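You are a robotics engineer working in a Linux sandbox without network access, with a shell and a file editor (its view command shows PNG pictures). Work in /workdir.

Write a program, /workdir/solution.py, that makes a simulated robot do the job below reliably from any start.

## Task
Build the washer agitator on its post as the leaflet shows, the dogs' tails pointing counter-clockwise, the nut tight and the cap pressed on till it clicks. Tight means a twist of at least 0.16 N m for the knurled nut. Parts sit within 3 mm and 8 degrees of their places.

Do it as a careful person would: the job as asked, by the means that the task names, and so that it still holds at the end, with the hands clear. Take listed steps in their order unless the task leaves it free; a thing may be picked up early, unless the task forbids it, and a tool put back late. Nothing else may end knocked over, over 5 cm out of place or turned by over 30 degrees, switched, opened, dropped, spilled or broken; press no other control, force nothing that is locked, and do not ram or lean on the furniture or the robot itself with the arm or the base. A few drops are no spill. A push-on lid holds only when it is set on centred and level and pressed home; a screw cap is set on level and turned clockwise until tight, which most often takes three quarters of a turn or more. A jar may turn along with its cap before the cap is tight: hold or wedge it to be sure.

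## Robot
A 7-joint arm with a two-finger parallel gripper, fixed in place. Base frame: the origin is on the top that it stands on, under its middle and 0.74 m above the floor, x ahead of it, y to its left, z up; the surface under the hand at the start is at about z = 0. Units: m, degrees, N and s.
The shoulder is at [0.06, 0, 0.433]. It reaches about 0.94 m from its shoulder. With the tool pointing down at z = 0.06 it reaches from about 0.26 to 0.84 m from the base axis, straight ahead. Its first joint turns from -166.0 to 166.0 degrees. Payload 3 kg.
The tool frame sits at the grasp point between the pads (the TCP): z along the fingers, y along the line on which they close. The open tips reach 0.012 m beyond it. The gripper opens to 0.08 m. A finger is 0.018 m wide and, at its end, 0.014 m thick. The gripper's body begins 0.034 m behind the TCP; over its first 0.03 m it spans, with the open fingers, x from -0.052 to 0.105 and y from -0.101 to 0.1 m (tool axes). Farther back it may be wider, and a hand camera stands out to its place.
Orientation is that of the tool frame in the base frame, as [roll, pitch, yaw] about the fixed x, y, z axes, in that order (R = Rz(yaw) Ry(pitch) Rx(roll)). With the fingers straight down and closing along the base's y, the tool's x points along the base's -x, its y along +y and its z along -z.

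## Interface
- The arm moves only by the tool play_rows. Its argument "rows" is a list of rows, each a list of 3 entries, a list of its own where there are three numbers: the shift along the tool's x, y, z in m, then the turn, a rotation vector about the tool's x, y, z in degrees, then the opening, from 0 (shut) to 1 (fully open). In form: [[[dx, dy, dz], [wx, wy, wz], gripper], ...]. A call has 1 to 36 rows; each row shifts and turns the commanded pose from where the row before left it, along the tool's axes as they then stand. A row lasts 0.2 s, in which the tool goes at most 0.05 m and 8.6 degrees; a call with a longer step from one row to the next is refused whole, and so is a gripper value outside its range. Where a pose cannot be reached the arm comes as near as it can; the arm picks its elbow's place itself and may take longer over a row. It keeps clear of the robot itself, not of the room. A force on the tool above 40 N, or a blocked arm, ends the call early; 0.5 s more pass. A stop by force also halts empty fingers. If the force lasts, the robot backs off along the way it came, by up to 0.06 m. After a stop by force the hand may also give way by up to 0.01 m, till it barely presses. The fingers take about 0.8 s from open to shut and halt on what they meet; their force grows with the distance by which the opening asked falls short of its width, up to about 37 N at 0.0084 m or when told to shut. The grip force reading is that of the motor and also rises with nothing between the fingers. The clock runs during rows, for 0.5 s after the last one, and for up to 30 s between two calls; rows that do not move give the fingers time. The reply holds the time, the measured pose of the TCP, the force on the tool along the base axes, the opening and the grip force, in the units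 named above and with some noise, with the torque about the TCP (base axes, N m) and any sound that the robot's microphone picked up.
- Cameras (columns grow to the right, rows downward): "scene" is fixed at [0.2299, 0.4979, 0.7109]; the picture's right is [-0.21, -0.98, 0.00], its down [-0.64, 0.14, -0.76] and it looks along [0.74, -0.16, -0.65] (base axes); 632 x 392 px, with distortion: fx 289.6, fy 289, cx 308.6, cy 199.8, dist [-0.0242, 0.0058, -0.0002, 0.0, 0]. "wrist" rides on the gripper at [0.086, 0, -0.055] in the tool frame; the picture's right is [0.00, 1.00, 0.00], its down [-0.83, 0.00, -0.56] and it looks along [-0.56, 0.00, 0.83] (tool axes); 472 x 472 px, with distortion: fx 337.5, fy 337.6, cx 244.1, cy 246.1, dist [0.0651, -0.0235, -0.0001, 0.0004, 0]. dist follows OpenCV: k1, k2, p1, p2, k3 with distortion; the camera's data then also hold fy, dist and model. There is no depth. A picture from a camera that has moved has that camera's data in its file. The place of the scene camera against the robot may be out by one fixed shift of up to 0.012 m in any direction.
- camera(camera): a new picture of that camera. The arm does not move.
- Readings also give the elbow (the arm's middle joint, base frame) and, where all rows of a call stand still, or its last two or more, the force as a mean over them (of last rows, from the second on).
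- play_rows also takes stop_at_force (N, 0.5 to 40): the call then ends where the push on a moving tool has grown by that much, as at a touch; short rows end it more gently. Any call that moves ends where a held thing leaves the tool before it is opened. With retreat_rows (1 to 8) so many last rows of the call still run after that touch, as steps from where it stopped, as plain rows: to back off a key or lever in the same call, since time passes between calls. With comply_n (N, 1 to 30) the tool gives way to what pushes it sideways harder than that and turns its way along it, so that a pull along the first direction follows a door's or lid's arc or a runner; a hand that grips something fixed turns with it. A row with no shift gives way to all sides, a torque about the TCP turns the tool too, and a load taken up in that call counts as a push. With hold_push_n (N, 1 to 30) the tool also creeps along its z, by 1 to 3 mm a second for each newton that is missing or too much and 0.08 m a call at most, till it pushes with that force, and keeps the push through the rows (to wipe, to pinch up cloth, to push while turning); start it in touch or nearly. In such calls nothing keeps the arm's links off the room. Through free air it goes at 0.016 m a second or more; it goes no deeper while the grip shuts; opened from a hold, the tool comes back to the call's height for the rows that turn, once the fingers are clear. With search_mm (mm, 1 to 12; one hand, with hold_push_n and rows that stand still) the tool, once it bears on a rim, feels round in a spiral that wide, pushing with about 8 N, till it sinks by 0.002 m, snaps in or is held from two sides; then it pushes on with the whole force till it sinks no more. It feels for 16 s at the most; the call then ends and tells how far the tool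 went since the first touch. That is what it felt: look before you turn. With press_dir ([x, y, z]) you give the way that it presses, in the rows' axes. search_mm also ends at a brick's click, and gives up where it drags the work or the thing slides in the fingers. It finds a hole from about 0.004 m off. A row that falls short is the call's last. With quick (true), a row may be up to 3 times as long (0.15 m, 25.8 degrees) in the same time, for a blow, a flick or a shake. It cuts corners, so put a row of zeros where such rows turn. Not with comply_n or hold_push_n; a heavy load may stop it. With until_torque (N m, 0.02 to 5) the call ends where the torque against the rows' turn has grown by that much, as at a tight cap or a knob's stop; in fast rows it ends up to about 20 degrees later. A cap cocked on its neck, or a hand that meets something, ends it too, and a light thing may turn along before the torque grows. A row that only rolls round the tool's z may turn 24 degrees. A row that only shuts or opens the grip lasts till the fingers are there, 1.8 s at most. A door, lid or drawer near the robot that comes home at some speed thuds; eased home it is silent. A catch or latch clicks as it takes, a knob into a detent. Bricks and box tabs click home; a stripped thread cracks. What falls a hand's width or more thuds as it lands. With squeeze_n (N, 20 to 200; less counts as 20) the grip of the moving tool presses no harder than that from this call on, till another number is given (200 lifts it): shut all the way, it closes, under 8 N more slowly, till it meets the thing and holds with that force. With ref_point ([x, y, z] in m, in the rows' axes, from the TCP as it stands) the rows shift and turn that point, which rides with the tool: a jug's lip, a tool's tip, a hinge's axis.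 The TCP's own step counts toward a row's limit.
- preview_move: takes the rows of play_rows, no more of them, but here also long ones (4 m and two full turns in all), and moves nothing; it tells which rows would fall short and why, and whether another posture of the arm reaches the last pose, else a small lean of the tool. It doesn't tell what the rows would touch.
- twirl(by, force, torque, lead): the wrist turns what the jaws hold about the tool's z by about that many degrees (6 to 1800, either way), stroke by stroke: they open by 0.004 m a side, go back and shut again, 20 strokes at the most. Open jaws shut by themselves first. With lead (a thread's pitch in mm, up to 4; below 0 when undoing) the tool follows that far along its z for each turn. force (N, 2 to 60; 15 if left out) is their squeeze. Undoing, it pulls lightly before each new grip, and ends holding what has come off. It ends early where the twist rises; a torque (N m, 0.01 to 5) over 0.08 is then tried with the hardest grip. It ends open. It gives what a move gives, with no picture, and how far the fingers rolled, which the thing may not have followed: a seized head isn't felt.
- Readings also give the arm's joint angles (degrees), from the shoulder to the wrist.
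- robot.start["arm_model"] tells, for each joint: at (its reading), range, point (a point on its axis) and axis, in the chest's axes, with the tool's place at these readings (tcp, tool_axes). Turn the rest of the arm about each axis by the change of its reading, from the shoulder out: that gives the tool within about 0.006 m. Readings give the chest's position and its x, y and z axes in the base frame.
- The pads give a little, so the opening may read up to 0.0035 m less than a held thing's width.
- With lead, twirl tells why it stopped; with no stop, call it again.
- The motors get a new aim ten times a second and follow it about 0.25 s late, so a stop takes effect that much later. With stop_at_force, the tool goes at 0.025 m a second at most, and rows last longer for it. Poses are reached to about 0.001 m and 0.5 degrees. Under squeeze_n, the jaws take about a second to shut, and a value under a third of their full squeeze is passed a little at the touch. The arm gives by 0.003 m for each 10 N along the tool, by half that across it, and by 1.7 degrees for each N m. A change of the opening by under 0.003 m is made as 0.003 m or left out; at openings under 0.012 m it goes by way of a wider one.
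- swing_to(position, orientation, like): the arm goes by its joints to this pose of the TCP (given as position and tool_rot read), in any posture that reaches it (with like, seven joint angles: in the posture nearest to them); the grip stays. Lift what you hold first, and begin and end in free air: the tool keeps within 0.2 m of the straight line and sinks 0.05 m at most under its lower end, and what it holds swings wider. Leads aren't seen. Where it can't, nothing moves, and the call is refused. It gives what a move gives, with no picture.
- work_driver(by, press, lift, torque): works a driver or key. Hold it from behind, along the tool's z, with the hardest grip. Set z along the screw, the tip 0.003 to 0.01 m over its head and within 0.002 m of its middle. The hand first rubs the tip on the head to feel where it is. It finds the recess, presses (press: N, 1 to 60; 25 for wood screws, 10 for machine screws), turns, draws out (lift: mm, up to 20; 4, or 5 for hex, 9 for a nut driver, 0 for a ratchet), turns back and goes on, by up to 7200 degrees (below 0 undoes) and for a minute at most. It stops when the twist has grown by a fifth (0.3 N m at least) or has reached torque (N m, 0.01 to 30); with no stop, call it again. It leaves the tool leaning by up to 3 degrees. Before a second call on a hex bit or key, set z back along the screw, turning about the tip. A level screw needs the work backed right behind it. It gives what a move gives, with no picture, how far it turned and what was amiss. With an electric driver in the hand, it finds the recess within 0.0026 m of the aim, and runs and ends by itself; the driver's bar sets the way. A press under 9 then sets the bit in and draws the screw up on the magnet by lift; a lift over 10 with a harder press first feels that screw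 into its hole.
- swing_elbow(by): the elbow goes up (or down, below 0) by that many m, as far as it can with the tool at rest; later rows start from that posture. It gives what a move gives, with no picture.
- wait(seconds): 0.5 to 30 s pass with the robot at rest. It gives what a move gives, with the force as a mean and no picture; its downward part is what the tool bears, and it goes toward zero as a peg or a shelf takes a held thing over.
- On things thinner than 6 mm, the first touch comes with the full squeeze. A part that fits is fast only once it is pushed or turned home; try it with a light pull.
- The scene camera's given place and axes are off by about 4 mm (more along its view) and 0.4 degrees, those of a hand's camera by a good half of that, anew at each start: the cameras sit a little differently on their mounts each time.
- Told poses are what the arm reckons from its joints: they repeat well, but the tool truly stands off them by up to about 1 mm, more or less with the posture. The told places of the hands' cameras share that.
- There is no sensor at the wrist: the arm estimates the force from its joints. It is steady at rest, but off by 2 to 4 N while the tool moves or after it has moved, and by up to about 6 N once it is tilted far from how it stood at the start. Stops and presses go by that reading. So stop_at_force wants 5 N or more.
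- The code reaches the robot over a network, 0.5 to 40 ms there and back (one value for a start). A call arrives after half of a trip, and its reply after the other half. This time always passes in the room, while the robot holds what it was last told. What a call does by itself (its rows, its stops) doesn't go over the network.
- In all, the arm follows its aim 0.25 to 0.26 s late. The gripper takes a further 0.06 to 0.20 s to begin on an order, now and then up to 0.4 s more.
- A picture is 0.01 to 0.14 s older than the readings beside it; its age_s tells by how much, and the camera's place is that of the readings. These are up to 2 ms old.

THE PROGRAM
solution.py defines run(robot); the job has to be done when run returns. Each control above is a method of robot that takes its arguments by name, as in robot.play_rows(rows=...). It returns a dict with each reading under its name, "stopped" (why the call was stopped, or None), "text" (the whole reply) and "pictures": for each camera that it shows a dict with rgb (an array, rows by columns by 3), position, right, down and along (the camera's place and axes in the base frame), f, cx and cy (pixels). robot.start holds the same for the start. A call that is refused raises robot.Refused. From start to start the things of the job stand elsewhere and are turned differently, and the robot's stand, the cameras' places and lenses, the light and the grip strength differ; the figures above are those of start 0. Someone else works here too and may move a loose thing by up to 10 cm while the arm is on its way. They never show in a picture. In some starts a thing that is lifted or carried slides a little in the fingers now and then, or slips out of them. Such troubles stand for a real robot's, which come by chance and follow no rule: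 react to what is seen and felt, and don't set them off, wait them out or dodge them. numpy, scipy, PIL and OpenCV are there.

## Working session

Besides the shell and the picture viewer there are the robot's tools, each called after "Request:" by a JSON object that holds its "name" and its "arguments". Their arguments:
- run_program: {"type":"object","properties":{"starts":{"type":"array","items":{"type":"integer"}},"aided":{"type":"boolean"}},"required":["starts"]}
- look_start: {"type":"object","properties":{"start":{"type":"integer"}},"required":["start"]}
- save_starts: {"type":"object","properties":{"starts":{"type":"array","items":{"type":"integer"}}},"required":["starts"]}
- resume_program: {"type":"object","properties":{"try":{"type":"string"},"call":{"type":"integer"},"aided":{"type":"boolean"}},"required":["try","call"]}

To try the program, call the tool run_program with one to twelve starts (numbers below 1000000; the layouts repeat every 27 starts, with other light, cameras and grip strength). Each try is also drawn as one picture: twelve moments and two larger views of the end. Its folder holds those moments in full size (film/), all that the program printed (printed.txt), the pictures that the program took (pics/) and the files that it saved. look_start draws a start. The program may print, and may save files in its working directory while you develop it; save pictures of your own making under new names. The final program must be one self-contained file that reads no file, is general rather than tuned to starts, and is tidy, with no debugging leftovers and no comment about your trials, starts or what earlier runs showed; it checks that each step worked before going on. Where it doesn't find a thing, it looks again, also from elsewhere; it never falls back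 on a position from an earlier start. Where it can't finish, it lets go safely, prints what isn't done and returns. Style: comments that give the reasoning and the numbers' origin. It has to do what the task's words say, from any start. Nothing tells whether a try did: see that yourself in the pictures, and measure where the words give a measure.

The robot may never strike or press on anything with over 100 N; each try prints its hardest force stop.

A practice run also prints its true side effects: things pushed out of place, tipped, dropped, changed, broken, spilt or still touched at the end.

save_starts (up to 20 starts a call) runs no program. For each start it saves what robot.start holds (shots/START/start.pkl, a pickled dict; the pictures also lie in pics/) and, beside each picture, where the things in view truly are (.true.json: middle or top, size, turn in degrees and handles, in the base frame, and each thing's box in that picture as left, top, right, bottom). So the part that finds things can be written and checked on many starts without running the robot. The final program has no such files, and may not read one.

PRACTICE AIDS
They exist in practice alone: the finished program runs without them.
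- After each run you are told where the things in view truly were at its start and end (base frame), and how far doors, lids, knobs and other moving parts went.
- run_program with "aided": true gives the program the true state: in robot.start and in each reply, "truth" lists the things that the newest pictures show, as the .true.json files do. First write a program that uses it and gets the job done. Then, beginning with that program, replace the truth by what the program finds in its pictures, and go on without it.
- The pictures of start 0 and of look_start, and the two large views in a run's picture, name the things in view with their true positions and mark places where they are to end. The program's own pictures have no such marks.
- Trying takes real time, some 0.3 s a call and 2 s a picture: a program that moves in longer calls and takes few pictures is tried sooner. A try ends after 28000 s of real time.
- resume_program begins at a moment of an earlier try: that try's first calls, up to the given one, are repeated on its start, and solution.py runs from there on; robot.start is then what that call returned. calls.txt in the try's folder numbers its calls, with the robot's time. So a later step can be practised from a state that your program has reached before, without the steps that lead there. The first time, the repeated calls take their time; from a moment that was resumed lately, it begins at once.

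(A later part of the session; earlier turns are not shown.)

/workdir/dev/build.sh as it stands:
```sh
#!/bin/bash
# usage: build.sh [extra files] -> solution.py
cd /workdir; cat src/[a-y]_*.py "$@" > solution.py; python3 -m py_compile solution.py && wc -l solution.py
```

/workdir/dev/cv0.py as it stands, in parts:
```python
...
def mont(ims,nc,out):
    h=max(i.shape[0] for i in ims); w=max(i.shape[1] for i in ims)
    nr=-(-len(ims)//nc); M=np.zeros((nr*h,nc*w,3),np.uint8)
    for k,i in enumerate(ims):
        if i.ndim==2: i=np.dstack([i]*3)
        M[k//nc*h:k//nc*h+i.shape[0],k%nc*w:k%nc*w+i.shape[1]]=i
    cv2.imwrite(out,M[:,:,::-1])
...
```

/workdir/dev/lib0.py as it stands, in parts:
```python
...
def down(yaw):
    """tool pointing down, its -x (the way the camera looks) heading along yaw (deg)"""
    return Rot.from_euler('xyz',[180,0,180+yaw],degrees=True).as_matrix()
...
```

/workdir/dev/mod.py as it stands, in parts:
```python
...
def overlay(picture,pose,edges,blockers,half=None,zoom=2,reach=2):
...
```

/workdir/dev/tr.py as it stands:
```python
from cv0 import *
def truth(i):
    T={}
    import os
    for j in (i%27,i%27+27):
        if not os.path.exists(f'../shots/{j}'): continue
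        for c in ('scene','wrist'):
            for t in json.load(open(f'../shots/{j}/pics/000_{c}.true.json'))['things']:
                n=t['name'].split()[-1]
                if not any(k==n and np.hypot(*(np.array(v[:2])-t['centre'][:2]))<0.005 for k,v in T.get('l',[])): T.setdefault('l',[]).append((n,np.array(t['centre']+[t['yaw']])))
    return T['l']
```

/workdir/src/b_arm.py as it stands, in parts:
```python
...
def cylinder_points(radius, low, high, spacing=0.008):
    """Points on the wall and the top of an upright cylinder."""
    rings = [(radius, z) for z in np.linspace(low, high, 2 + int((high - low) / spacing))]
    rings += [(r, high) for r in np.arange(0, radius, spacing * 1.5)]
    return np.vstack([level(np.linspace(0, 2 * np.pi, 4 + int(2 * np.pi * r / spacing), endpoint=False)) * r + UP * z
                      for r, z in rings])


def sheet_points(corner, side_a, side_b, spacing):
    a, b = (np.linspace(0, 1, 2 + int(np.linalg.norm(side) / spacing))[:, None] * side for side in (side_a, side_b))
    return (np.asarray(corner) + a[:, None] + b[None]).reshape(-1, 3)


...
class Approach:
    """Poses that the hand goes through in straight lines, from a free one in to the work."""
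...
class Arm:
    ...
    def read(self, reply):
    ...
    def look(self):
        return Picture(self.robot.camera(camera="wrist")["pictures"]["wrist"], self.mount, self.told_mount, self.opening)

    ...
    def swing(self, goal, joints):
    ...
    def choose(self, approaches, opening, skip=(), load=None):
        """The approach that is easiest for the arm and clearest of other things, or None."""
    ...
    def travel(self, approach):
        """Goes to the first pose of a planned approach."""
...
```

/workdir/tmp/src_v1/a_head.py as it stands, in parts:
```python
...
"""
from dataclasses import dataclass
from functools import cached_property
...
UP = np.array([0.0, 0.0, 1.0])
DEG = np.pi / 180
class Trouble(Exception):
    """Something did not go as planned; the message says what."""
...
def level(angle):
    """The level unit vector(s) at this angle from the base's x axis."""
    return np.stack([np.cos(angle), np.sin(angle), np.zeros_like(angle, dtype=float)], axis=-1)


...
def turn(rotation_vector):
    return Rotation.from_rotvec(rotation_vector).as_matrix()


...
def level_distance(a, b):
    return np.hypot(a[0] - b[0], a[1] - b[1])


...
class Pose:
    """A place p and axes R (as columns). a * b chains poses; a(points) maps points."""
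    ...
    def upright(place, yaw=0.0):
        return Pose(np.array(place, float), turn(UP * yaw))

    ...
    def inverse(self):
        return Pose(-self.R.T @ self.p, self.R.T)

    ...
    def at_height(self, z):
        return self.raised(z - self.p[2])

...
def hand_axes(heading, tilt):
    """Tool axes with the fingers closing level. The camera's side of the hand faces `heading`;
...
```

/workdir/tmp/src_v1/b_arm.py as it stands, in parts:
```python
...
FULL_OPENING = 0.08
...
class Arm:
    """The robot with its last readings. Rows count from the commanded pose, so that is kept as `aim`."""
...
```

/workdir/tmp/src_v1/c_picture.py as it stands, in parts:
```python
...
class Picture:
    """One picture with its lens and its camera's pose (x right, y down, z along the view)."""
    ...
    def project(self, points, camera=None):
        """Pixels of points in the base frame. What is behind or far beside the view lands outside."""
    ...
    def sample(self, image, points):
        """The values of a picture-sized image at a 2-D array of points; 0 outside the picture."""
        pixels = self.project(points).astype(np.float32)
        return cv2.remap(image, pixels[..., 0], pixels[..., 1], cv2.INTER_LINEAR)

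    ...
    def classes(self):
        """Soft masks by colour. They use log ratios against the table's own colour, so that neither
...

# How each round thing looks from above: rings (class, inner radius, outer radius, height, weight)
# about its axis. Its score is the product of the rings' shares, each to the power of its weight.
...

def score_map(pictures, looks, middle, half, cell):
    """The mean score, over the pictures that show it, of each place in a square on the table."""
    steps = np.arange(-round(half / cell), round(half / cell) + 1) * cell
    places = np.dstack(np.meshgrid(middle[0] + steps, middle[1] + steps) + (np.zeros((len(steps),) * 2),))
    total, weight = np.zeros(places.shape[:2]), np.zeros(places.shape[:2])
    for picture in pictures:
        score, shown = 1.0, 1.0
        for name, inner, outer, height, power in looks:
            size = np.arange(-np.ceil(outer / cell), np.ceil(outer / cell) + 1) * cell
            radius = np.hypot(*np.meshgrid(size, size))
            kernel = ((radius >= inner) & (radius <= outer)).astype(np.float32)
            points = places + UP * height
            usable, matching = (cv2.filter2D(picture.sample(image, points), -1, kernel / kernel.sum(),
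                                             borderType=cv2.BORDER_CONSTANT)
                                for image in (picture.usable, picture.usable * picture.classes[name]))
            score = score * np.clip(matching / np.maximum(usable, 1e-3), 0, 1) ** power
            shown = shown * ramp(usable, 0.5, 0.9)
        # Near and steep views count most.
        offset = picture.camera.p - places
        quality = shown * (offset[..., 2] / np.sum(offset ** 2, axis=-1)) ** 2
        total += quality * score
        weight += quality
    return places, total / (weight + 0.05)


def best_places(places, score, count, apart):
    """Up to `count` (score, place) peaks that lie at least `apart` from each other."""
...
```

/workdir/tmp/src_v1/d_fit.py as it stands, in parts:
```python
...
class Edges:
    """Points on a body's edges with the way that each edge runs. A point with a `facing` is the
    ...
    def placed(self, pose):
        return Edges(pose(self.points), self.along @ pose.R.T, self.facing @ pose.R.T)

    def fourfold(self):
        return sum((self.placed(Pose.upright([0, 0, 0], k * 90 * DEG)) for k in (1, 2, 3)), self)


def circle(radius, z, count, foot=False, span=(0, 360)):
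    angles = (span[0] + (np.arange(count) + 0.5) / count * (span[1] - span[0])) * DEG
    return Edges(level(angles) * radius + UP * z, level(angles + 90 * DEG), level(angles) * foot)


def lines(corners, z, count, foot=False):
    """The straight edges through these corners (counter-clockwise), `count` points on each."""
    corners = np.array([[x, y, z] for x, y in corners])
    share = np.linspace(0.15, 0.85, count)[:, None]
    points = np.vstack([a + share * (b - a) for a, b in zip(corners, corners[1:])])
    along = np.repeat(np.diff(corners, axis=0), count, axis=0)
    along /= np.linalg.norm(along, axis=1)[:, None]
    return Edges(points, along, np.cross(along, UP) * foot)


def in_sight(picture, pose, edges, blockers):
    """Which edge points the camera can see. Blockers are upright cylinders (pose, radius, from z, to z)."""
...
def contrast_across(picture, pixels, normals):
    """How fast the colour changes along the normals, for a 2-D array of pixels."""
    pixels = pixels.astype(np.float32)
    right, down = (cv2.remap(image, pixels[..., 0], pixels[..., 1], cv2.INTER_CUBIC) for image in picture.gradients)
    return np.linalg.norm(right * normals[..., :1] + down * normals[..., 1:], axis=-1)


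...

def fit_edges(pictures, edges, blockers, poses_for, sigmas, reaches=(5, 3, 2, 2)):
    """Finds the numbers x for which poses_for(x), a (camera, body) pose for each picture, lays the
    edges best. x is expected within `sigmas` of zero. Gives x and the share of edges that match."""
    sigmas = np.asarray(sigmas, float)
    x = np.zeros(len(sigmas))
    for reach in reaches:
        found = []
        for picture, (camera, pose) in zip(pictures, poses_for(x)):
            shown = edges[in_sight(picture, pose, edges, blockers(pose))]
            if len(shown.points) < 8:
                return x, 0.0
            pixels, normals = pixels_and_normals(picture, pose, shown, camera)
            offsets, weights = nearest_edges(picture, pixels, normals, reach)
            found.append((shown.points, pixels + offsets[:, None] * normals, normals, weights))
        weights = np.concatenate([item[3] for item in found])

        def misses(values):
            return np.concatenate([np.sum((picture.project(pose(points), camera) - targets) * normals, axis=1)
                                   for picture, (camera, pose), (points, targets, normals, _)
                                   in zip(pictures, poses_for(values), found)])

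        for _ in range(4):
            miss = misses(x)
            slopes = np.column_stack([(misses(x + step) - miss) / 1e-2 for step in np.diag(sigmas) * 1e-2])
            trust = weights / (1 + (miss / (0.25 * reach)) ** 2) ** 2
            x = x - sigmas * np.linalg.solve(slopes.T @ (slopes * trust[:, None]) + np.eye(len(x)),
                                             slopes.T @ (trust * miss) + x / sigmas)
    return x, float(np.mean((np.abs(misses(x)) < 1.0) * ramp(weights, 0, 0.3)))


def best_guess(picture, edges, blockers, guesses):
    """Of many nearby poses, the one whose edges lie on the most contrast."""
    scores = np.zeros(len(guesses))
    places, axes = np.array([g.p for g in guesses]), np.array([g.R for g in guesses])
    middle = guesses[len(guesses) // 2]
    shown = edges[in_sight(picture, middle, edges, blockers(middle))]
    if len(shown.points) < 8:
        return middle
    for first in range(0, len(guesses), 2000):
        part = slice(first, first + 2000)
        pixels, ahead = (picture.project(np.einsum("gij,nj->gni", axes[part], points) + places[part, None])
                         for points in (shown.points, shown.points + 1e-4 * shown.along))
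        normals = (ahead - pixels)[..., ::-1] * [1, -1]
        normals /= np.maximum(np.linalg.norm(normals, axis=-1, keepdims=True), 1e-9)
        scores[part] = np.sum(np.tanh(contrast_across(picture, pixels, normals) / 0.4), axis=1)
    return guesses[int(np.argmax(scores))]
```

```bash
cd /workdir; python3 - <<'EOF'
s=open('src/c_picture.py').read()
a=s.index('# How each round thing looks from above'); b=s.index('def score_map')
s=s[:a]+s[b:]
s=s.replace('''def score_map(pictures, looks, middle, half, cell):
    """The mean score, over the pictures that show it, of each place in a square on the table."""
    steps = np.arange(-round(half / cell), round(half / cell) + 1) * cell
    places = np.dstack(np.meshgrid(middle[0] + steps, middle[1] + steps) + (np.zeros((len(steps),) * 2),))
''','''def table_grid(middle, half, cell):
    steps = np.arange(-round(half / cell), round(half / cell) + 1) * cell
    return np.dstack([*np.meshgrid(middle[0] + steps, middle[1] + steps), np.zeros((len(steps),) * 2)])


def score_map(pictures, looks, middle, half):
    """How much each place in a square on the table looks like a round thing, as a mean over the
    pictures that show it. `looks` lists rings about the thing's axis (colour class, inner radius,
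    outer radius, height, weight); the score is the product of their shares, each to its weight."""
    cell = max(0.002, max(outer for _, _, outer, _, _ in looks) / 20)
    places = table_grid(middle, half, cell)
''')
s=s.replace('''            points = places + UP * height
            usable, matching = (cv2.filter2D(picture.sample(image, points), -1, kernel / kernel.sum(),
                                             borderType=cv2.BORDER_CONSTANT)
                                for image in (picture.usable, picture.usable * picture.classes[name]))
''','''            layers = picture.sample(np.dstack([picture.usable, picture.usable * picture.classes[name]]), places + UP * height)
            usable, matching = cv2.split(cv2.filter2D(layers, -1, kernel / kernel.sum(), borderType=cv2.BORDER_CONSTANT))
''')
open('src/c_picture.py','w').write(s)

s=open('src/d_fit.py').read()
s=s[:s.index('def best_guess')]
s=s.replace('''def circle(radius, z, count, foot=False, span=(0, 360)):
    angles = (span[0] + (np.arange(count) + 0.5) / count * (span[1] - span[0])) * DEG
    return Edges(level(angles) * radius + UP * z,''','''def circle(radius, z, count, foot=False, span=(0, 360), middle=(0, 0)):
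    angles = (span[0] + (np.arange(count) + 0.5) / count * (span[1] - span[0])) * DEG
    return Edges(level(angles) * radius + [*middle, z],''')
s=s.replace("share = np.linspace(0.15, 0.85, count)[:, None]","share = 0.1 + 0.8 * (np.arange(count)[:, None] + 0.5) / count")
s+='''def locate(picture, kind, guess, ranges, others=(), frame=None):
    """The pose of a thing near a guess, and the share of its edges that match there. `ranges` says
    how far the guess may be off: three shifts along, and three turns about, the axes of `frame`
    (the guess itself if none is given). `others` are things that may hide it."""
    frame, ranges = frame or guess, np.asarray(ranges, float)
    inside = frame.inverse() * guess
    hidden_by = [blocker for thing in others for blocker in thing.kind.blockers(thing.pose)]

    def pose_at(x):
        return frame * Pose(x[:3], turn(x[3:])) * inside

    def blockers(pose):
        return hidden_by + kind.blockers(pose)

    # First a grid, in steps that move the edges by about 1.5 pixels, or coarser if that is too many.
    shown = kind.edges[in_sight(picture, guess, kind.edges, hidden_by if ranges[5] > 0.5 else blockers(guess))]
    if len(shown.points) < 8:
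        return guess, 0.0
    shown = shown[::1 + len(shown.points) // 90].placed(inside)
    pixel = np.linalg.norm(picture.camera.p - guess.p) / picture.focal[0]
    steps = 1.5 * pixel * np.array([1, 1, 1, 3 / kind.radius, 3 / kind.radius, 1.5 / kind.radius])
    while np.prod(2 * (ranges // steps) + 1) > 15000:
        steps *= 1.1
    grid = np.array(list(itertools.product(*(np.arange(-count, count + 1) * step for count, step in zip(ranges // steps, steps)))))
    axes, places = frame.R @ turn(grid[:, 3:]), frame(grid[:, :3])
    pixels, ahead = (picture.project(points @ axes.transpose(0, 2, 1) + places[:, None])
                     for points in (shown.points, shown.points + 1e-4 * shown.along))
    normals = (ahead - pixels)[..., ::-1] * [1, -1]
    normals /= np.maximum(np.linalg.norm(normals, axis=-1, keepdims=True), 1e-9)
    scores = np.mean(np.tanh(contrast_across(picture, pixels, normals) / 0.3), axis=1)
    start = grid[np.argmax(scores - 0.02 * np.sum((grid / ranges) ** 2, axis=1))]
    x, match = fit_edges([picture], kind.edges, blockers, lambda x: [(picture.camera, pose_at(x))], ranges / 2, start)
    return pose_at(x), match
'''
s=s.replace('''def fit_edges(pictures, edges, blockers, poses_for, sigmas, reaches=(5, 3, 2, 2)):''','''def fit_edges(pictures, edges, blockers, poses_for, sigmas, start=None, reaches=(3, 2, 2)):''')
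s=s.replace("    x = np.zeros(len(sigmas))\n","    x = np.zeros(len(sigmas)) if start is None else start\n")
open('src/d_fit.py','w').write(s)
s=open('src/a_head.py').read()
s=s.replace("from dataclasses import dataclass","import itertools\nfrom dataclasses import dataclass")
open('src/a_head.py','w').write(s)
EOF
cat > src/e_parts.py <<'EOF'


# ---------------------------------------------------------------------------------------------
# The parts. Their sizes were measured from pictures taken from several sides, good to about
# 0.3 mm. A part's frame lies at its foot, on its bore.
# ---------------------------------------------------------------------------------------------

@dataclass(eq=False)
class Kind:
    name: str
    edges: Edges
    solids: tuple  # upright cylinders that make up its bulk: (radius, from z, to z[, x, y])
    looks: tuple  # for score_map
    period: float = 0.0  # the turn after which it looks the same; 0 if it is round
    width: float = 0.0  # between the pads
    finger_floor: float = 0.0  # the fingers must stay above this height over its foot
    seat: float = 0.0  # the height of its foot over the table when it is in its place
    entries: tuple = ()  # the heights of its foot at which it meets something that fits closely
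    tilts: tuple = ()  # the hand's tilts (degrees) with which it can be brought to its place, best first

    @cached_property
    def radius(self):
        return max(radius + np.linalg.norm(middle) for radius, _, _, *middle in self.solids)

    @cached_property
    def height(self):
        return max(solid[2] for solid in self.solids)

    def cylinders(self, pose):
        return [(pose * Pose.upright([*(middle or (0, 0)), 0]), radius, low, high) for radius, low, high, *middle in self.solids]

    def blockers(self, pose):
        """The solids, made a little slimmer and lower so that they don't hide their own edges."""
        return [(frame, radius - 0.0004, low, high - 0.0002) for frame, radius, low, high in self.cylinders(pose)]


@dataclass(eq=False)
class Thing:
    kind: Kind
    pose: Pose

    def cloud(self):
        return np.vstack([frame(cylinder_points(*size)) for frame, *size in self.kind.cylinders(self.pose)])


POST_TIP = 0.142
PIN = np.array([0.028, 0.0, 0.004])  # the foot of a tall pin in the cam's frame; there are four, a quarter turn apart

BASE = Kind(
    "base", period=90 * DEG,
    edges=lines([(0.085, -0.085), (0.085, 0.085)], 0.004, 18).fourfold() + circle(0.076, 0.009, 48) + circle(0.049, 0.050, 48),
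    solids=((0.076, 0, 0.009), (0.049, 0, 0.050), (0.012, 0.050, 0.059), (0.007, 0.059, 0.087), (0.005, 0.087, POST_TIP)),
    looks=(("white", 0.0, 0.045, 0.050, 1), ("not table", 0.065, 0.082, 0.004, 2), ("table", 0.125, 0.150, 0.0, 2)))

# The first three go far down the post. The hand's body is 0.034 m behind the TCP and 0.019 m thick
# to either side, so it passes the 0.005 m post only when tilted by 40 degrees or more.
RING = Kind(
    "bearing ring", width=0.054, seat=0.050, entries=(0.059,), tilts=(44,),
    edges=circle(0.027, 0.010, 48) + circle(0.0126, 0.010, 32) + circle(0.027, 0, 32, foot=True),
    solids=((0.027, 0, 0.010),),
    looks=(("dark", 0.014, 0.025, 0.010, 3), ("table", 0.034, 0.043, 0.005, 1)))

CAM = Kind(
    "ratchet cam", period=90 * DEG, width=0.023, finger_floor=0.016, seat=0.060, entries=(0.087,), tilts=(44,),
    edges=circle(0.040, 0.004, 48) + circle(0.0115, 0.034, 24)
    + (lines([(0.0063, -0.0063), (0.0063, 0.0063)], 0.034, 4)  # the square bore
       + lines([(0.0263, 0.0067), (0.0338, 0.0067), (0.030, 0.020), (0.0263, 0.0067)], 0.004, 4)  # a white arrow
       + circle(0.0024, 0.016, 6, middle=PIN[:2])).fourfold(),
    solids=((0.040, 0, 0.004), (0.0115, 0.004, 0.034), *((0.0024, 0.004, 0.016, *0.028 * level(k * 90 * DEG)[:2]) for k in range(4))),
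    looks=(("blue", 0.012, 0.027, 0.004, 1), ("blue", 0.032, 0.038, 0.004, 2), ("not blue", 0.045, 0.053, 0.004, 2),
           ("table", 0.047, 0.057, 0.0, 0.5)))

# A dog's tail points along its y axis and its teeth face its x axis. On the pin at the cam's +x,
# turned like the cam, its tail lies over the white arrow and points counter-clockwise. It is gripped
# end to end, since no finger fits between it and the hub.
DOG = Kind(
    "ratchet dog", period=360 * DEG, width=0.027, seat=0.064, entries=(0.076,), tilts=(35, 22, 10),
    edges=circle(0.0028, 0.012, 16) + circle(0.0064, 0.012, 14, span=(170, 360))
    + lines([(0.0064, 0), (0.0064, 0.0085)], 0.012, 5) + lines([(0.0042, 0.0206), (0.0006, 0.0206)], 0.012, 2)
    + lines([(0.0060, 0.0113), (0.0068, 0.0138)], 0.012, 1) + lines([(0.0053, 0.0146), (0.0058, 0.0174)], 0.012, 1)
    + lines([(0.0006, 0.0206), (-0.0029, 0.0088), (-0.0061, 0.0020)], 0.012, 7),
    solids=((0.0064, 0, 0.012), (0.0045, 0, 0.012, 0.0018, 0.009), (0.003, 0, 0.012, 0.0025, 0.017)),
    looks=(("yellow", 0.0, 0.006, 0.010, 1), ("table", 0.020, 0.028, 0.005, 1.5)))
DOG_MIDDLE = np.array([0.001, 0.0071, 0.0])  # halfway between its ends

KEEPER = Kind(
    "dog keeper", width=0.036, finger_floor=0.003, seat=0.076, entries=(0.094,), tilts=(44,),
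    edges=circle(0.039, 0.003, 48) + circle(0.018, 0.015, 28) + circle(0.0119, 0.015, 28),
    solids=((0.039, 0, 0.003), (0.018, 0.003, 0.015)),
    looks=(("white", 0.021, 0.036, 0.003, 2), ("not white", 0.0, 0.008, 0.015, 1), ("table", 0.044, 0.054, 0.0, 1)))

AUGER = Kind(
    "spiral auger", width=0.054, finger_floor=0.055, seat=0.050, entries=(0.069,), tilts=(20, 35, 0, 48),
    edges=circle(0.0051, 0.0755, 24) + circle(0.0213, 0.0815, 24) + circle(0.0235, 0.0815, 36)
    + circle(0.027, 0.075, 24, foot=True) + circle(0.046, 0.050, 40),
    solids=((0.060, 0, 0.030), (0.046, 0.030, 0.050), (0.027, 0.050, 0.075)),
    looks=(("white", 0.008, 0.042, 0.065, 2), ("not table", 0.0, 0.045, 0.060, 2), ("table", 0.072, 0.085, 0.035, 1)))

# The nut ends 6 mm deep in the auger's recess, so it is gripped by its upper half; it is turned
# about the tool's z, so the hand must be upright.
NUT = Kind(
    "knurled nut", width=0.027, finger_floor=0.008, seat=0.1255, entries=(), tilts=(0,),
    edges=circle(0.0135, 0.020, 32) + circle(0.0066, 0.020, 20) + circle(0.0039, 0.020, 14) + circle(0.0135, 0, 24, foot=True),
    solids=((0.0135, 0, 0.020),),
    looks=(("dark", 0.007, 0.012, 0.016, 2), ("table", 0.022, 0.030, 0.010, 2)))

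CAP = Kind(
    "cap", width=0.055, finger_floor=0.004, seat=0.125, entries=(0.132,), tilts=(0, 20, 35, 48),
    edges=circle(0.0275, 0.0235, 56) + circle(0.0277, 0, 48, foot=True),
    solids=((0.0275, 0, 0.0235), (0.015, 0.0235, 0.031)),
    looks=(("blue", 0.0, 0.025, 0.025, 2), ("not blue", 0.035, 0.042, 0.016, 2), ("table", 0.042, 0.052, 0.010, 0.5)))

STEPS = (RING, CAM, DOG, DOG, DOG, DOG, KEEPER, AUGER, NUT, CAP)  # the leaflet's order
EOF
cat > src/f_bench.py <<'EOF'


# ---------------------------------------------------------------------------------------------
# The bench: where the base, the leaflet and the parts are
# ---------------------------------------------------------------------------------------------

TINY = 1e-5  # a range for what is not to be fitted
HEADINGS = np.arange(0, 360, 15) * DEG


def table_map(pictures, name, places):
    """For places on the table, the largest share of a colour class in any picture."""
    return np.max([picture.sample(picture.usable * picture.classes[name], places) for picture in pictures], axis=0)


class Bench:
    """What has been seen on the table. The arm's Room is kept in step with it."""

    def __init__(self, arm):
        self.arm = arm
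        self.base = None
        self.loose = []  # parts that lie on the table
        self.stack = []  # parts that are in their places
        self.survey_pictures = []

    def put(self, thing, pose=None):
        thing.pose = pose or thing.pose
        self.arm.room.clouds[thing] = thing.cloud()

    def forget(self, thing):
        self.arm.room.clouds.pop(thing, None)
        if thing in self.loose:
            self.loose.remove(thing)

    def go(self, poses, costs=None):
        """Goes to the best of these poses."""
        arm = self.arm
        costs = np.zeros(len(poses)) if costs is None else costs
        approach = arm.choose([Approach([pose], cost) for pose, cost in zip(poses, costs)], FULL_OPENING)
        if approach is None:
            raise Trouble("the arm has no clear pose to look from")
        arm.travel(approach)
        return approach

    def look_at(self, place, distance, headings=HEADINGS[::2], tilts=(34, 20, 5)):
        """A picture with the place in its middle. At a tilt of 34 degrees the camera looks straight down."""
        poses, costs = [], []
        for heading, tilt in itertools.product(headings, tilts):
            camera = Pose(np.zeros(3), hand_axes(heading, tilt * DEG)) * self.arm.mount
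            poses.append(Pose(place - distance * camera.R[:, 2] - camera.p, hand_axes(heading, tilt * DEG)))
            costs.append(abs(tilts[0] - tilt) / 30)
        self.go(poses, costs)
        return self.arm.look()

    def look_around(self, place):
        """Six pictures from high over a place. Only the last joint turns, so the arm stays off the wall."""
        arm = self.arm
        toward_robot = arm.kinematics.azimuth(place) + np.pi
        hub = self.go([Pose(place * [1, 1, 0] + UP * 0.40, hand_axes(toward_robot, 0))])
        arm.hub = (hub.poses[0], hub.joints)
        pictures = []
        for roll in np.linspace(105, -195, 6) * DEG:
            arm.swing(Pose(hub.poses[0].p, hand_axes(toward_robot - roll, 0)), np.append(hub.joints[:6], roll))
            pictures.append(arm.look())
        return pictures

    def survey(self):
        self.find_base()
        self.find_leaflet()
        self.find_parts()
        self.calibrate()
        self.find_parts()

    def find_base(self):
        arm, start = self.arm, self.arm.robot.start["pictures"]
        pictures = [Picture(start["scene"]), Picture(start["wrist"], arm.mount, arm.told_mount, arm.opening)]
        tried = []
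        for _ in range(4):
            places, score = score_map(pictures, BASE.looks, (0.3, 0), 0.75)
            reach = np.linalg.norm(places - arm.kinematics.shoulder * [1, 1, 0], axis=-1)
            score *= (reach > 0.25) & (reach < 0.7) & (places[..., 0] > 0)
            for place in tried:
                score *= np.linalg.norm(places - place, axis=-1) > 0.08
            peaks = [place for value, place in best_places(places, score, 1, 0.1) if value > 0.1]
            tried.append(peaks[0] if peaks else arm.pose.p * [1, 1, 0])
            self.survey_pictures = self.look_around(tried[-1])
            pictures += self.survey_pictures
            for _, place in best_places(*score_map(self.survey_pictures, BASE.looks, tried[-1], 0.1), 1, 0.1):
                pose, match = max((locate(picture, BASE, Pose.upright(place), (0.014, 0.014, TINY, TINY, TINY, 46 * DEG))
                                   for picture in self.survey_pictures[::2]), key=lambda found: found[1])
                if match > 0.5:
                    self.base = Thing(BASE, pose)
                    self.put(self.base)
                    return
        raise Trouble("the base was not found")

    def find_leaflet(self):
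        """The leaflet's foot is a straight border, 0.42 m long, between the table and white paper. It
        stands about square to the base's plate and faces it; it leans back toward the wall."""
        base, room, cell = self.base.pose, self.arm.room, 0.005
        best = (0.0, None, None)
        for side, skew in itertools.product(range(4), np.arange(-15, 16, 3) * DEG):
            frame = Pose.upright(base.p, base.yaw + side * 90 * DEG + skew)
            places = frame(table_grid((0.45, 0), 0.45, cell))
            white, table = (table_map(self.survey_pictures, name, places) for name in ("white", "table"))
            paper, front = (cv2.blur(image, (5, round(0.42 / cell))) for image in (white * (1 - table), table))
            score = np.roll(paper, -3, axis=1) * np.roll(front, 3, axis=1)
            score[:, :round(0.12 / cell)] = 0  # the base's own plate
            top = np.unravel_index(np.argmax(score), score.shape)
            if score[top] > best[0]:
                best = (score[top], Pose(places[top], frame.R), level(base.yaw + side * 90 * DEG))
        score, foot, away = best
        self.debug = score, foot
        if score < 0.25:
            raise Trouble("the leaflet was not found")
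        room.clouds["leaflet"] = foot(sheet_points((-0.005, -0.225, 0), (0.193, 0, 0.270), (0, 0.45, 0), 0.012))
        room.wall = (foot.p + 0.27 * away, -away)
        room.floor = 0.0

    def find_parts(self):
        """The best places in the survey's pictures for the parts that are not yet in their places."""
        kin, base = self.arm.kinematics, self.base.pose
        for thing in list(self.loose):
            self.forget(thing)
        candidates, wanted = [], list(STEPS[len(self.stack):])
        for kind in dict.fromkeys(wanted):
            places, score = score_map(self.survey_pictures, kind.looks, base.p, 0.58)
            score *= np.linalg.norm(places - kin.shoulder * [1, 1, 0], axis=-1) < 0.95
            score *= np.abs(base.inverse()(places)[..., :2]).max(axis=-1) > 0.06
            candidates += [(value, kind, place) for value, place in best_places(places, score, wanted.count(kind) + 2, 0.03)]
        self.debug = candidates
        for value, kind, place in sorted(candidates, key=lambda candidate: -candidate[0]):
            taken = any(level_distance(place, thing.pose.p) < 0.6 * (kind.radius + thing.kind.radius) for thing in self.loose)
            if value > 0.05 and kind in wanted and not taken:
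                wanted.remove(kind)
                self.loose.append(Thing(kind, Pose.upright(place)))
                self.put(self.loose[-1])

    def calibrate(self):
        """The camera sits a few millimetres off its told place. The base, whose sizes are known, is seen
        from near and far and from several sides; that fixes both the camera's place and the base's."""
        arm, base = self.arm, self.base.pose
        azimuth = arm.kinematics.azimuth(base.p)
        pictures = list(self.survey_pictures)
        for side, tilt in ((-90, 44), (180, 44), (180, 0), (90, 44)):
            headings = azimuth + (side + np.array([0, -20, 20])) * DEG
            pictures.append(self.look_at(base.p + UP * 0.05, 0.23, headings, (tilt,)))

        def poses_for(x):
            mount = arm.mount * Pose(x[:3], turn(x[3:6]))
            return [(picture.tool * mount, Pose.upright(base.p + x[6:9], base.yaw + x[9])) for picture in pictures]

        sigmas = [0.003, 0.003, 0.005] + [0.4 * DEG] * 3 + [0.005, 0.005, 0.001, 2 * DEG]
        x, match = fit_edges(pictures, BASE.edges, BASE.blockers, poses_for, sigmas, reaches=(12, 8, 5, 3, 2, 2))
        self.debug = x, match
        if match < 0.45:
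            raise Trouble("the base's outline does not fit its pictures")
        for picture, (camera, _) in zip(pictures, poses_for(x)):
            picture.camera = camera
        self.put(self.base, poses_for(x)[0][1])
        arm.mount = arm.mount * Pose(x[:3], turn(x[3:6]))
EOF
cat > dev/rec.py <<'EOF'


# ---- development wrapper: records every reply ----
import pickle, time, traceback
np.set_printoptions(precision=4,suppress=True,linewidth=170)
class Recorder:
    def __init__(self,robot):
        self._r=robot; self.start=robot.start; self.Refused=robot.Refused; self.log=[('start',{},robot.start)]
    def __getattr__(self,name):
        def call(**kw):
            try: r=getattr(self._r,name)(**kw)
            except self._r.Refused as e:
                self.log.append((name,kw,str(e))); raise
            self.log.append((name,kw,r)); return r
        return call
LOG=[]
def note(*a):
    LOG.append(' '.join(str(x) for x in a))
_run=run
def run(robot):
    r=Recorder(robot); globals()['REC']=r; t=time.time()
    try: _run(r)
    except Exception: print(traceback.format_exc()[-700:])
    finally:
        pickle.dump(r.log,open('log.pkl','wb')); open('notes.txt','w').write('\n'.join(LOG)+'\n')
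        print('calls',len(r.log),'real',round(time.time()-t),'cpu',round(time.process_time()))
EOF
cat > dev/e9.py <<'EOF'
def run(robot):
    a=Arm(robot); b=Bench(a)
    b.find_base(); print('base',b.base.pose.p,b.base.pose.yaw/DEG)
    b.find_leaflet(); print('leaflet',b.debug[0],b.debug[1]([0.096,0,0]),b.debug[1].yaw/DEG)
    b.find_parts(); b.calibrate(); print(b.debug[0]*1000,b.debug[1],b.base.pose.p); b.find_parts()
    print([(k.name[-3:],round(v,2),p[:2].round(3).tolist()) for v,k,p in b.debug])
EOF
dev/build.sh dev/e9.py dev/rec.py
```

```text
1012 solution.py
```

Request:
{"name": "run_program", "arguments": {"starts": [1], "aided": true}}

```text
start 1: the program ran to its end; ended at 73 s after 52 calls; force stops 0; side effects: none; picture: runs/013_start1/film.png
truly, at the start (base frame, m): bearing ring middle [0.779, 0.159, 0.005], turned 9.0 degrees; ratchet cam middle [0.505, 0.199, 0.017], turned -9.0 degrees; ratchet dog middle [0.887, 0.116, 0.006], turned 137.0 degrees; ratchet dog middle [0.728, 0.096, 0.006], turned -177.0 degrees; ratchet dog middle [0.831, 0.047, 0.006], turned 39.0 degrees; ratchet dog middle [0.725, -0.052, 0.006], turned -120.0 degrees; dog keeper middle [0.597, -0.145, 0.008], turned 66.0 degrees; spiral auger middle [0.378, 0.007, 0.041], turned -111.0 degrees; knurled nut middle [0.696, 0.0, 0.01], turned 126.0 degrees; agitator cap middle [0.38, 0.219, 0.016], turned -161.0 degrees; leaflet middle [0.565, -0.328, 0.133], turned -178.0 degrees
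truly, at the end (base frame, m): bearing ring middle [0.779, 0.159, 0.005], turned 9.0 degrees; ratchet cam middle [0.505, 0.199, 0.017], turned -9.0 degrees; ratchet dog middle [0.887, 0.116, 0.006], turned 137.0 degrees; ratchet dog middle [0.728, 0.096, 0.006], turned -177.0 degrees; ratchet dog middle [0.831, 0.047, 0.006], turned 39.0 degrees; ratchet dog middle [0.725, -0.052, 0.006], turned -120.0 degrees; dog keeper middle [0.597, -0.145, 0.008], turned 66.0 degrees; spiral auger middle [0.378, 0.007, 0.041], turned -111.0 degrees; knurled nut middle [0.696, 0.0, 0.01], turned 126.0 degrees; agitator cap middle [0.38, 0.219, 0.016], turned -161.0 degrees
Traceback (most recent call last):
  File "solution.py", line 1008, in run
    try: _run(r)
         ~~~~^^^
  File "solution.py", line 983, in run
    b.find_base(); print('base',b.base.pose.p,b.base.pose.yaw/DEG)
    ~~~~~~~~~~~^^
  File "solution.py", line 914, in find_base
    raise Trouble("the base was not found")
<run_path>.Trouble: the base was not found

calls 53 real 35 cpu 2
```

```bash
cd /workdir/dev; cat >> mod.py <<'EOF'
class Replay:
    class Refused(Exception): pass
    def __init__(self,run):
        d=sorted(glob.glob(f'/workdir/runs/{run}*'))[-1]; self.dir=d
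        self.log=pickle.load(open(d+'/log.pkl','rb')); self.start=self.log[0][2]; self.k=0
    def __getattr__(self,name):
        def call(**kw):
            self.k+=1; n,k0,r=self.log[self.k]
            if n!=name: raise RuntimeError(f'replay diverged at {self.k}: {name} vs {n}')
            if isinstance(r,str): raise self.Refused(r)
            return r
        return call
    def pics(self,mount=None):
        a=Arm(self); out=[]; op=0.08
        for k,(n,kw,r) in enumerate(self.log):
            if n=='camera': out.append((k,Picture(r['pictures']['wrist'],mount or a.told_mount,a.told_mount,op)))
            elif not isinstance(r,str): op=r['opening']
        return out
EOF
cat > t12.py <<'EOF'
from mod import *
r=Replay('013'); 
for n,kw,x in r.log[1:16]:
    if n!='camera': print(n,kw.get('like') and np.round(kw['like']),x['t'],x['position'],x['joint angles'],list(x['pictures']) if 'pictures' in x else None)
print(r.log[1][2].keys()); print(r.log[1][2]['text'])
P=[p for k,p in r.pics()][:6]
pk=best_places(*score_map(P,BASE.looks,[0.54,0.02],0.1),1,0.1); print(pk)
ims=[]
for p in P:
    pose,m=locate(p,BASE,Pose.upright([0.54,0.03,0]),(0.014,0.014,TINY,TINY,TINY,46*DEG)); print(pose.p,pose.yaw/DEG,m)
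    ims.append(overlay(p,pose,BASE.edges,BASE.blockers(pose),zoom=1))
mont(ims,3,'../tmp/m.png')
EOF
python3 t12.py
```

```text
swing_to [  3.  -9.   0. 134.  -0.  55.  -0.] 1.5 [0.5395, 0.024, 0.3997] [3.1, -9.4, -0.2, 134.1, -0.3, 55.3, 0.3] []
swing_to [  3.  -9.   0. 134.  -0.  55. 105.] 4.7 [0.5395, 0.0242, 0.3998] [0.7, -9.4, 2.2, 134.3, 0.5, 55.1, 104.7] []
swing_to [  3.  -9.   0. 134.  -0.  55.  45.] 6.8 [0.5395, 0.0242, 0.3996] [4.8, -9.4, -1.9, 134.2, -0.1, 55.1, 44.9] []
swing_to [  3.  -9.   0. 134.  -0.  55. -15.] 8.9 [0.5395, 0.0238, 0.3997] [4.5, -9.3, -1.6, 134.1, -0.4, 55.3, -14.8] []
swing_to [  3.  -9.   0. 134.  -0.  55. -75.] 11.1 [0.5395, 0.024, 0.3999] [4.5, -9.4, -1.5, 134.2, -0.5, 55.3, -74.6] []
swing_to [   3.   -9.    0.  134.   -0.   55. -135.] 13.2 [0.5392, 0.0241, 0.3997] [4.6, -9.5, -1.6, 134.4, -0.5, 55.0, -134.6] []
swing_to [   3.   -9.    0.  134.   -0.   55. -195.] 15.3 [0.5393, 0.0246, 0.4006] [5.2, -9.5, -2.2, 134.1, -0.4, 55.4, -194.6] []
swing_to [-42. -10.   0. 135.  -0.  55.  -0.] 20.8 [0.4123, -0.3182, 0.4] [-38.8, -10.4, -3.2, 135.3, -0.8, 55.0, 0.6] []
swing_to [-42. -10.   0. 135.  -0.  55. 105.] 24.0 [0.4121, -0.3183, 0.3998] [-45.9, -10.3, 3.7, 135.1, 0.9, 55.3, 104.3] []
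dict_keys(['stopped', 'text', 't', 'position', 'tool_rot', 'wrist_force', 'ft_torque', 'opening', 'grasp_force', 'joint angles', 'elbow', 'chest position', 'chest axes', 'truth', 'pictures'])
t: 1.5
position: [0.5395, 0.024, 0.3997]
tool_rot: [-179.8, -0.1, -177.1]
wrist_force: [1.4, -2.2, -0.6]
ft_torque: [0.29, -0.11, 0.11]
opening: 0.0801
grasp_force: 0.0
joint angles: [3.1, -9.4, -0.2, 134.1, -0.3, 55.3, 0.3]
elbow: [0.0902, 0.001, 0.7581]
chest position: [0.0001, -0.0, 0.4332]
chest axes: [[1.0, 0.0001, 0.0], [-0.0001, 1.0, 0.0], [0.0, 0.0, 1.0]]
[]
[ 0.5421  0.029  -0.    ] -2.1682516987255482 0.5715444986738389
[ 0.5419  0.0306 -0.    ] 1.6411669924572652 0.5656690337511776
[ 0.5421  0.0292 -0.    ] -0.2327149746628096 0.39642569128345695
[ 0.5416  0.0296 -0.    ] 0.8336660810598046 0.5320464283259926
[ 0.5405  0.0296 -0.    ] 1.2291224549748834 0.5274591150539331
[ 0.5405  0.0283 -0.    ] -1.1765492275029568 0.5903363681084348
```

View /workdir/tmp/m.png

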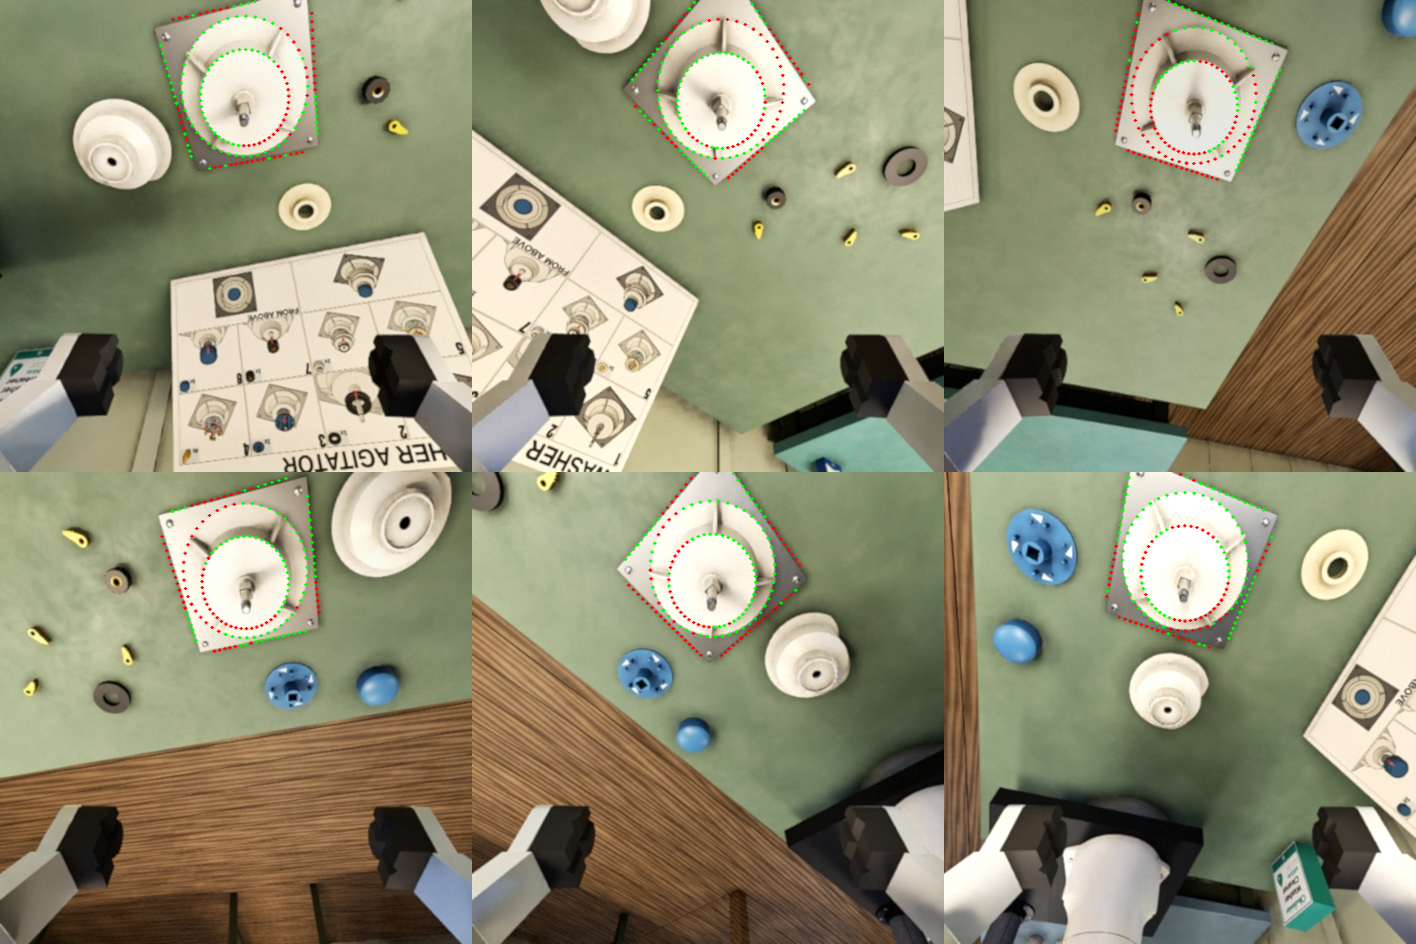

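```bash
cd /workdir; python3 - <<'EOF'
s=open('src/c_picture.py').read()
s=s.replace('''    cell = max(0.002, max(outer for _, _, outer, _, _ in looks) / 20)
    places = table_grid(middle, half, cell)
''','''    reach = max(outer for _, _, outer, _, _ in looks)
    cell = max(0.002, reach / 20)
    places, border = table_grid(middle, half + reach, cell), slice(round(reach / cell), -round(reach / cell))
''')
s=s.replace("    return places, total / (weight + 0.05)","    return places[border, border], (total / (weight + 0.05))[border, border]")
open('src/c_picture.py','w').write(s)
s=open('src/f_bench.py').read()
s=s.replace("(0.014, 0.014, TINY, TINY, TINY, 46 * DEG))","(0.012, 0.012, 0.002, TINY, TINY, 46 * DEG))")
s=s.replace("self.base = Thing(BASE, pose)","self.base = Thing(BASE, pose.at_height(0))").replace("if match > 0.5:","if match > 0.4:")
open('src/f_bench.py','w').write(s)
EOF
dev/build.sh dev/e9.py dev/rec.py; cd dev; cat > t11.py <<'EOF'
from mod import *
for i in range(27):
    T=truth(i); lf=[c for n,c in T if n=='leaflet']
    if lf:
        c=lf[0]; n=level(np.radians(c[3]-90)); M=np.mean([v[:3] for k,v in T if k!='leaflet'],0)
        if n@(M-c[:3])<0: n=-n
        F=c[:3]+0.0965*n
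        d=sorted((round(float((v[:3]-F)@n),2),round(float(np.cross(n,v[:3]-F)[2]),2),k) for k,v in T if k!='leaflet'); print(i,d[:2])
EOF
python3 t11.py
```

```text
1013 solution.py
0 [(0.09, -0.08, 'dog'), (0.13, -0.19, 'dog')]
1 [(0.09, -0.04, 'keeper'), (0.17, -0.17, 'dog')]
4 [(0.16, -0.13, 'dog'), (0.19, 0.21, 'auger')]
5 [(0.09, -0.29, 'ring'), (0.22, 0.13, 'auger')]
6 [(0.12, 0.26, 'auger'), (0.14, -0.03, 'dog')]
7 [(0.09, 0.1, 'auger'), (0.15, -0.05, 'dog')]
8 [(0.07, -0.26, 'keeper'), (0.07, -0.05, 'ring')]
9 [(0.09, 0.14, 'nut'), (0.13, -0.32, 'dog')]
12 [(0.07, -0.09, 'cam'), (0.18, -0.16, 'dog')]
13 [(0.07, -0.39, 'dog'), (0.14, 0.06, 'nut')]
14 [(0.11, -0.15, 'keeper'), (0.14, 0.1, 'auger')]
15 [(0.07, 0.1, 'keeper'), (0.09, -0.04, 'cam')]
17 [(0.08, -0.34, 'keeper'), (0.11, -0.14, 'dog')]
21 [(0.11, -0.29, 'dog'), (0.11, 0.14, 'auger')]
22 [(0.11, -0.11, 'ring'), (0.11, 0.02, 'cam')]
25 [(0.11, 0.21, 'auger'), (0.14, -0.03, 'dog')]
26 [(0.08, 0.06, 'keeper'), (0.15, 0.29, 'auger')]
```

Request:
{"name": "run_program", "arguments": {"starts": [1], "aided": true}}

```text
start 1: the program ran to its end; ended at 33 s after 23 calls; force stops 0; side effects: none; picture: runs/014_start1/film.png
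truly, at the start (base frame, m): bearing ring middle [0.779, 0.159, 0.005], turned 9.0 degrees; ratchet cam middle [0.505, 0.199, 0.017], turned -9.0 degrees; ratchet dog middle [0.887, 0.116, 0.006], turned 137.0 degrees; ratchet dog middle [0.728, 0.096, 0.006], turned -177.0 degrees; ratchet dog middle [0.831, 0.047, 0.006], turned 39.0 degrees; ratchet dog middle [0.725, -0.052, 0.006], turned -120.0 degrees; dog keeper middle [0.597, -0.145, 0.008], turned 66.0 degrees; spiral auger middle [0.378, 0.007, 0.041], turned -111.0 degrees; knurled nut middle [0.696, 0.0, 0.01], turned 126.0 degrees; agitator cap middle [0.38, 0.219, 0.016], turned -161.0 degrees; leaflet middle [0.565, -0.328, 0.133], turned -178.0 degrees
truly, at the end (base frame, m): bearing ring middle [0.779, 0.159, 0.005], turned 9.0 degrees; ratchet cam middle [0.505, 0.199, 0.017], turned -9.0 degrees; ratchet dog middle [0.887, 0.116, 0.006], turned 137.0 degrees; ratchet dog middle [0.728, 0.096, 0.006], turned -177.0 degrees; ratchet dog middle [0.831, 0.047, 0.006], turned 39.0 degrees; ratchet dog middle [0.725, -0.052, 0.006], turned -120.0 degrees; dog keeper middle [0.597, -0.145, 0.008], turned 66.0 degrees; spiral auger middle [0.378, 0.007, 0.041], turned -111.0 degrees; knurled nut middle [0.696, 0.0, 0.01], turned 126.0 degrees; agitator cap middle [0.38, 0.219, 0.016], turned -161.0 degrees; leaflet middle [0.565, -0.328, 0.133], turned -178.0 degrees
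base [0.542  0.0294 0.    ] 1.7733154362479155
leaflet 0.9134105 [ 0.568 -0.326  0.   ] -88.2266845637521
[  0.3955   1.8115  -6.3794  -1.552   -2.8411   0.5043  -1.1805   0.2512   0.5697 -36.1178] 0.7751344713312232 [0.5408 0.0296 0.0006]
[('ing', 0.97, [0.779, 0.156]), ('ing', 0.37, [0.053, 0.227]), ('ing', 0.34, [0.111, 0.303]), ('cam', 0.96, [0.507, 0.198]), ('cam', 0.21, [0.384, 0.231]), ('cam', 0.07, [0.363, 0.21]), ('dog', 0.96, [0.891, 0.117]), ('dog', 0.95, [0.726, -0.054]), ('dog', 0.75, [0.836, 0.042]), ('dog', 0.57, [0.729, 0.101]), ('dog', 0.22, [0.701, -0.001]), ('dog', 0.16, [0.58, -0.136]), ('per', 0.21, [0.596, -0.145]), ('per', 0.19, [0.284, -0.529]), ('per', 0.18, [0.704, -0.264]), ('ger', 0.87, [0.386, 0.007]), ('ger', 0.46, [0.724, -0.255]), ('ger', 0.44, [0.546, -0.238]), ('nut', 0.62, [0.696, -0.001]), ('nut', 0.4, [0.758, 0.146]), ('nut', 0.27, [0.472, -0.038]), ('cap', 0.93, [0.383, 0.219]), ('cap', 0.25, [0.512, 0.177]), ('cap', 0.23, [0.507, 0.206])]
calls 24 real 23 cpu 9
```

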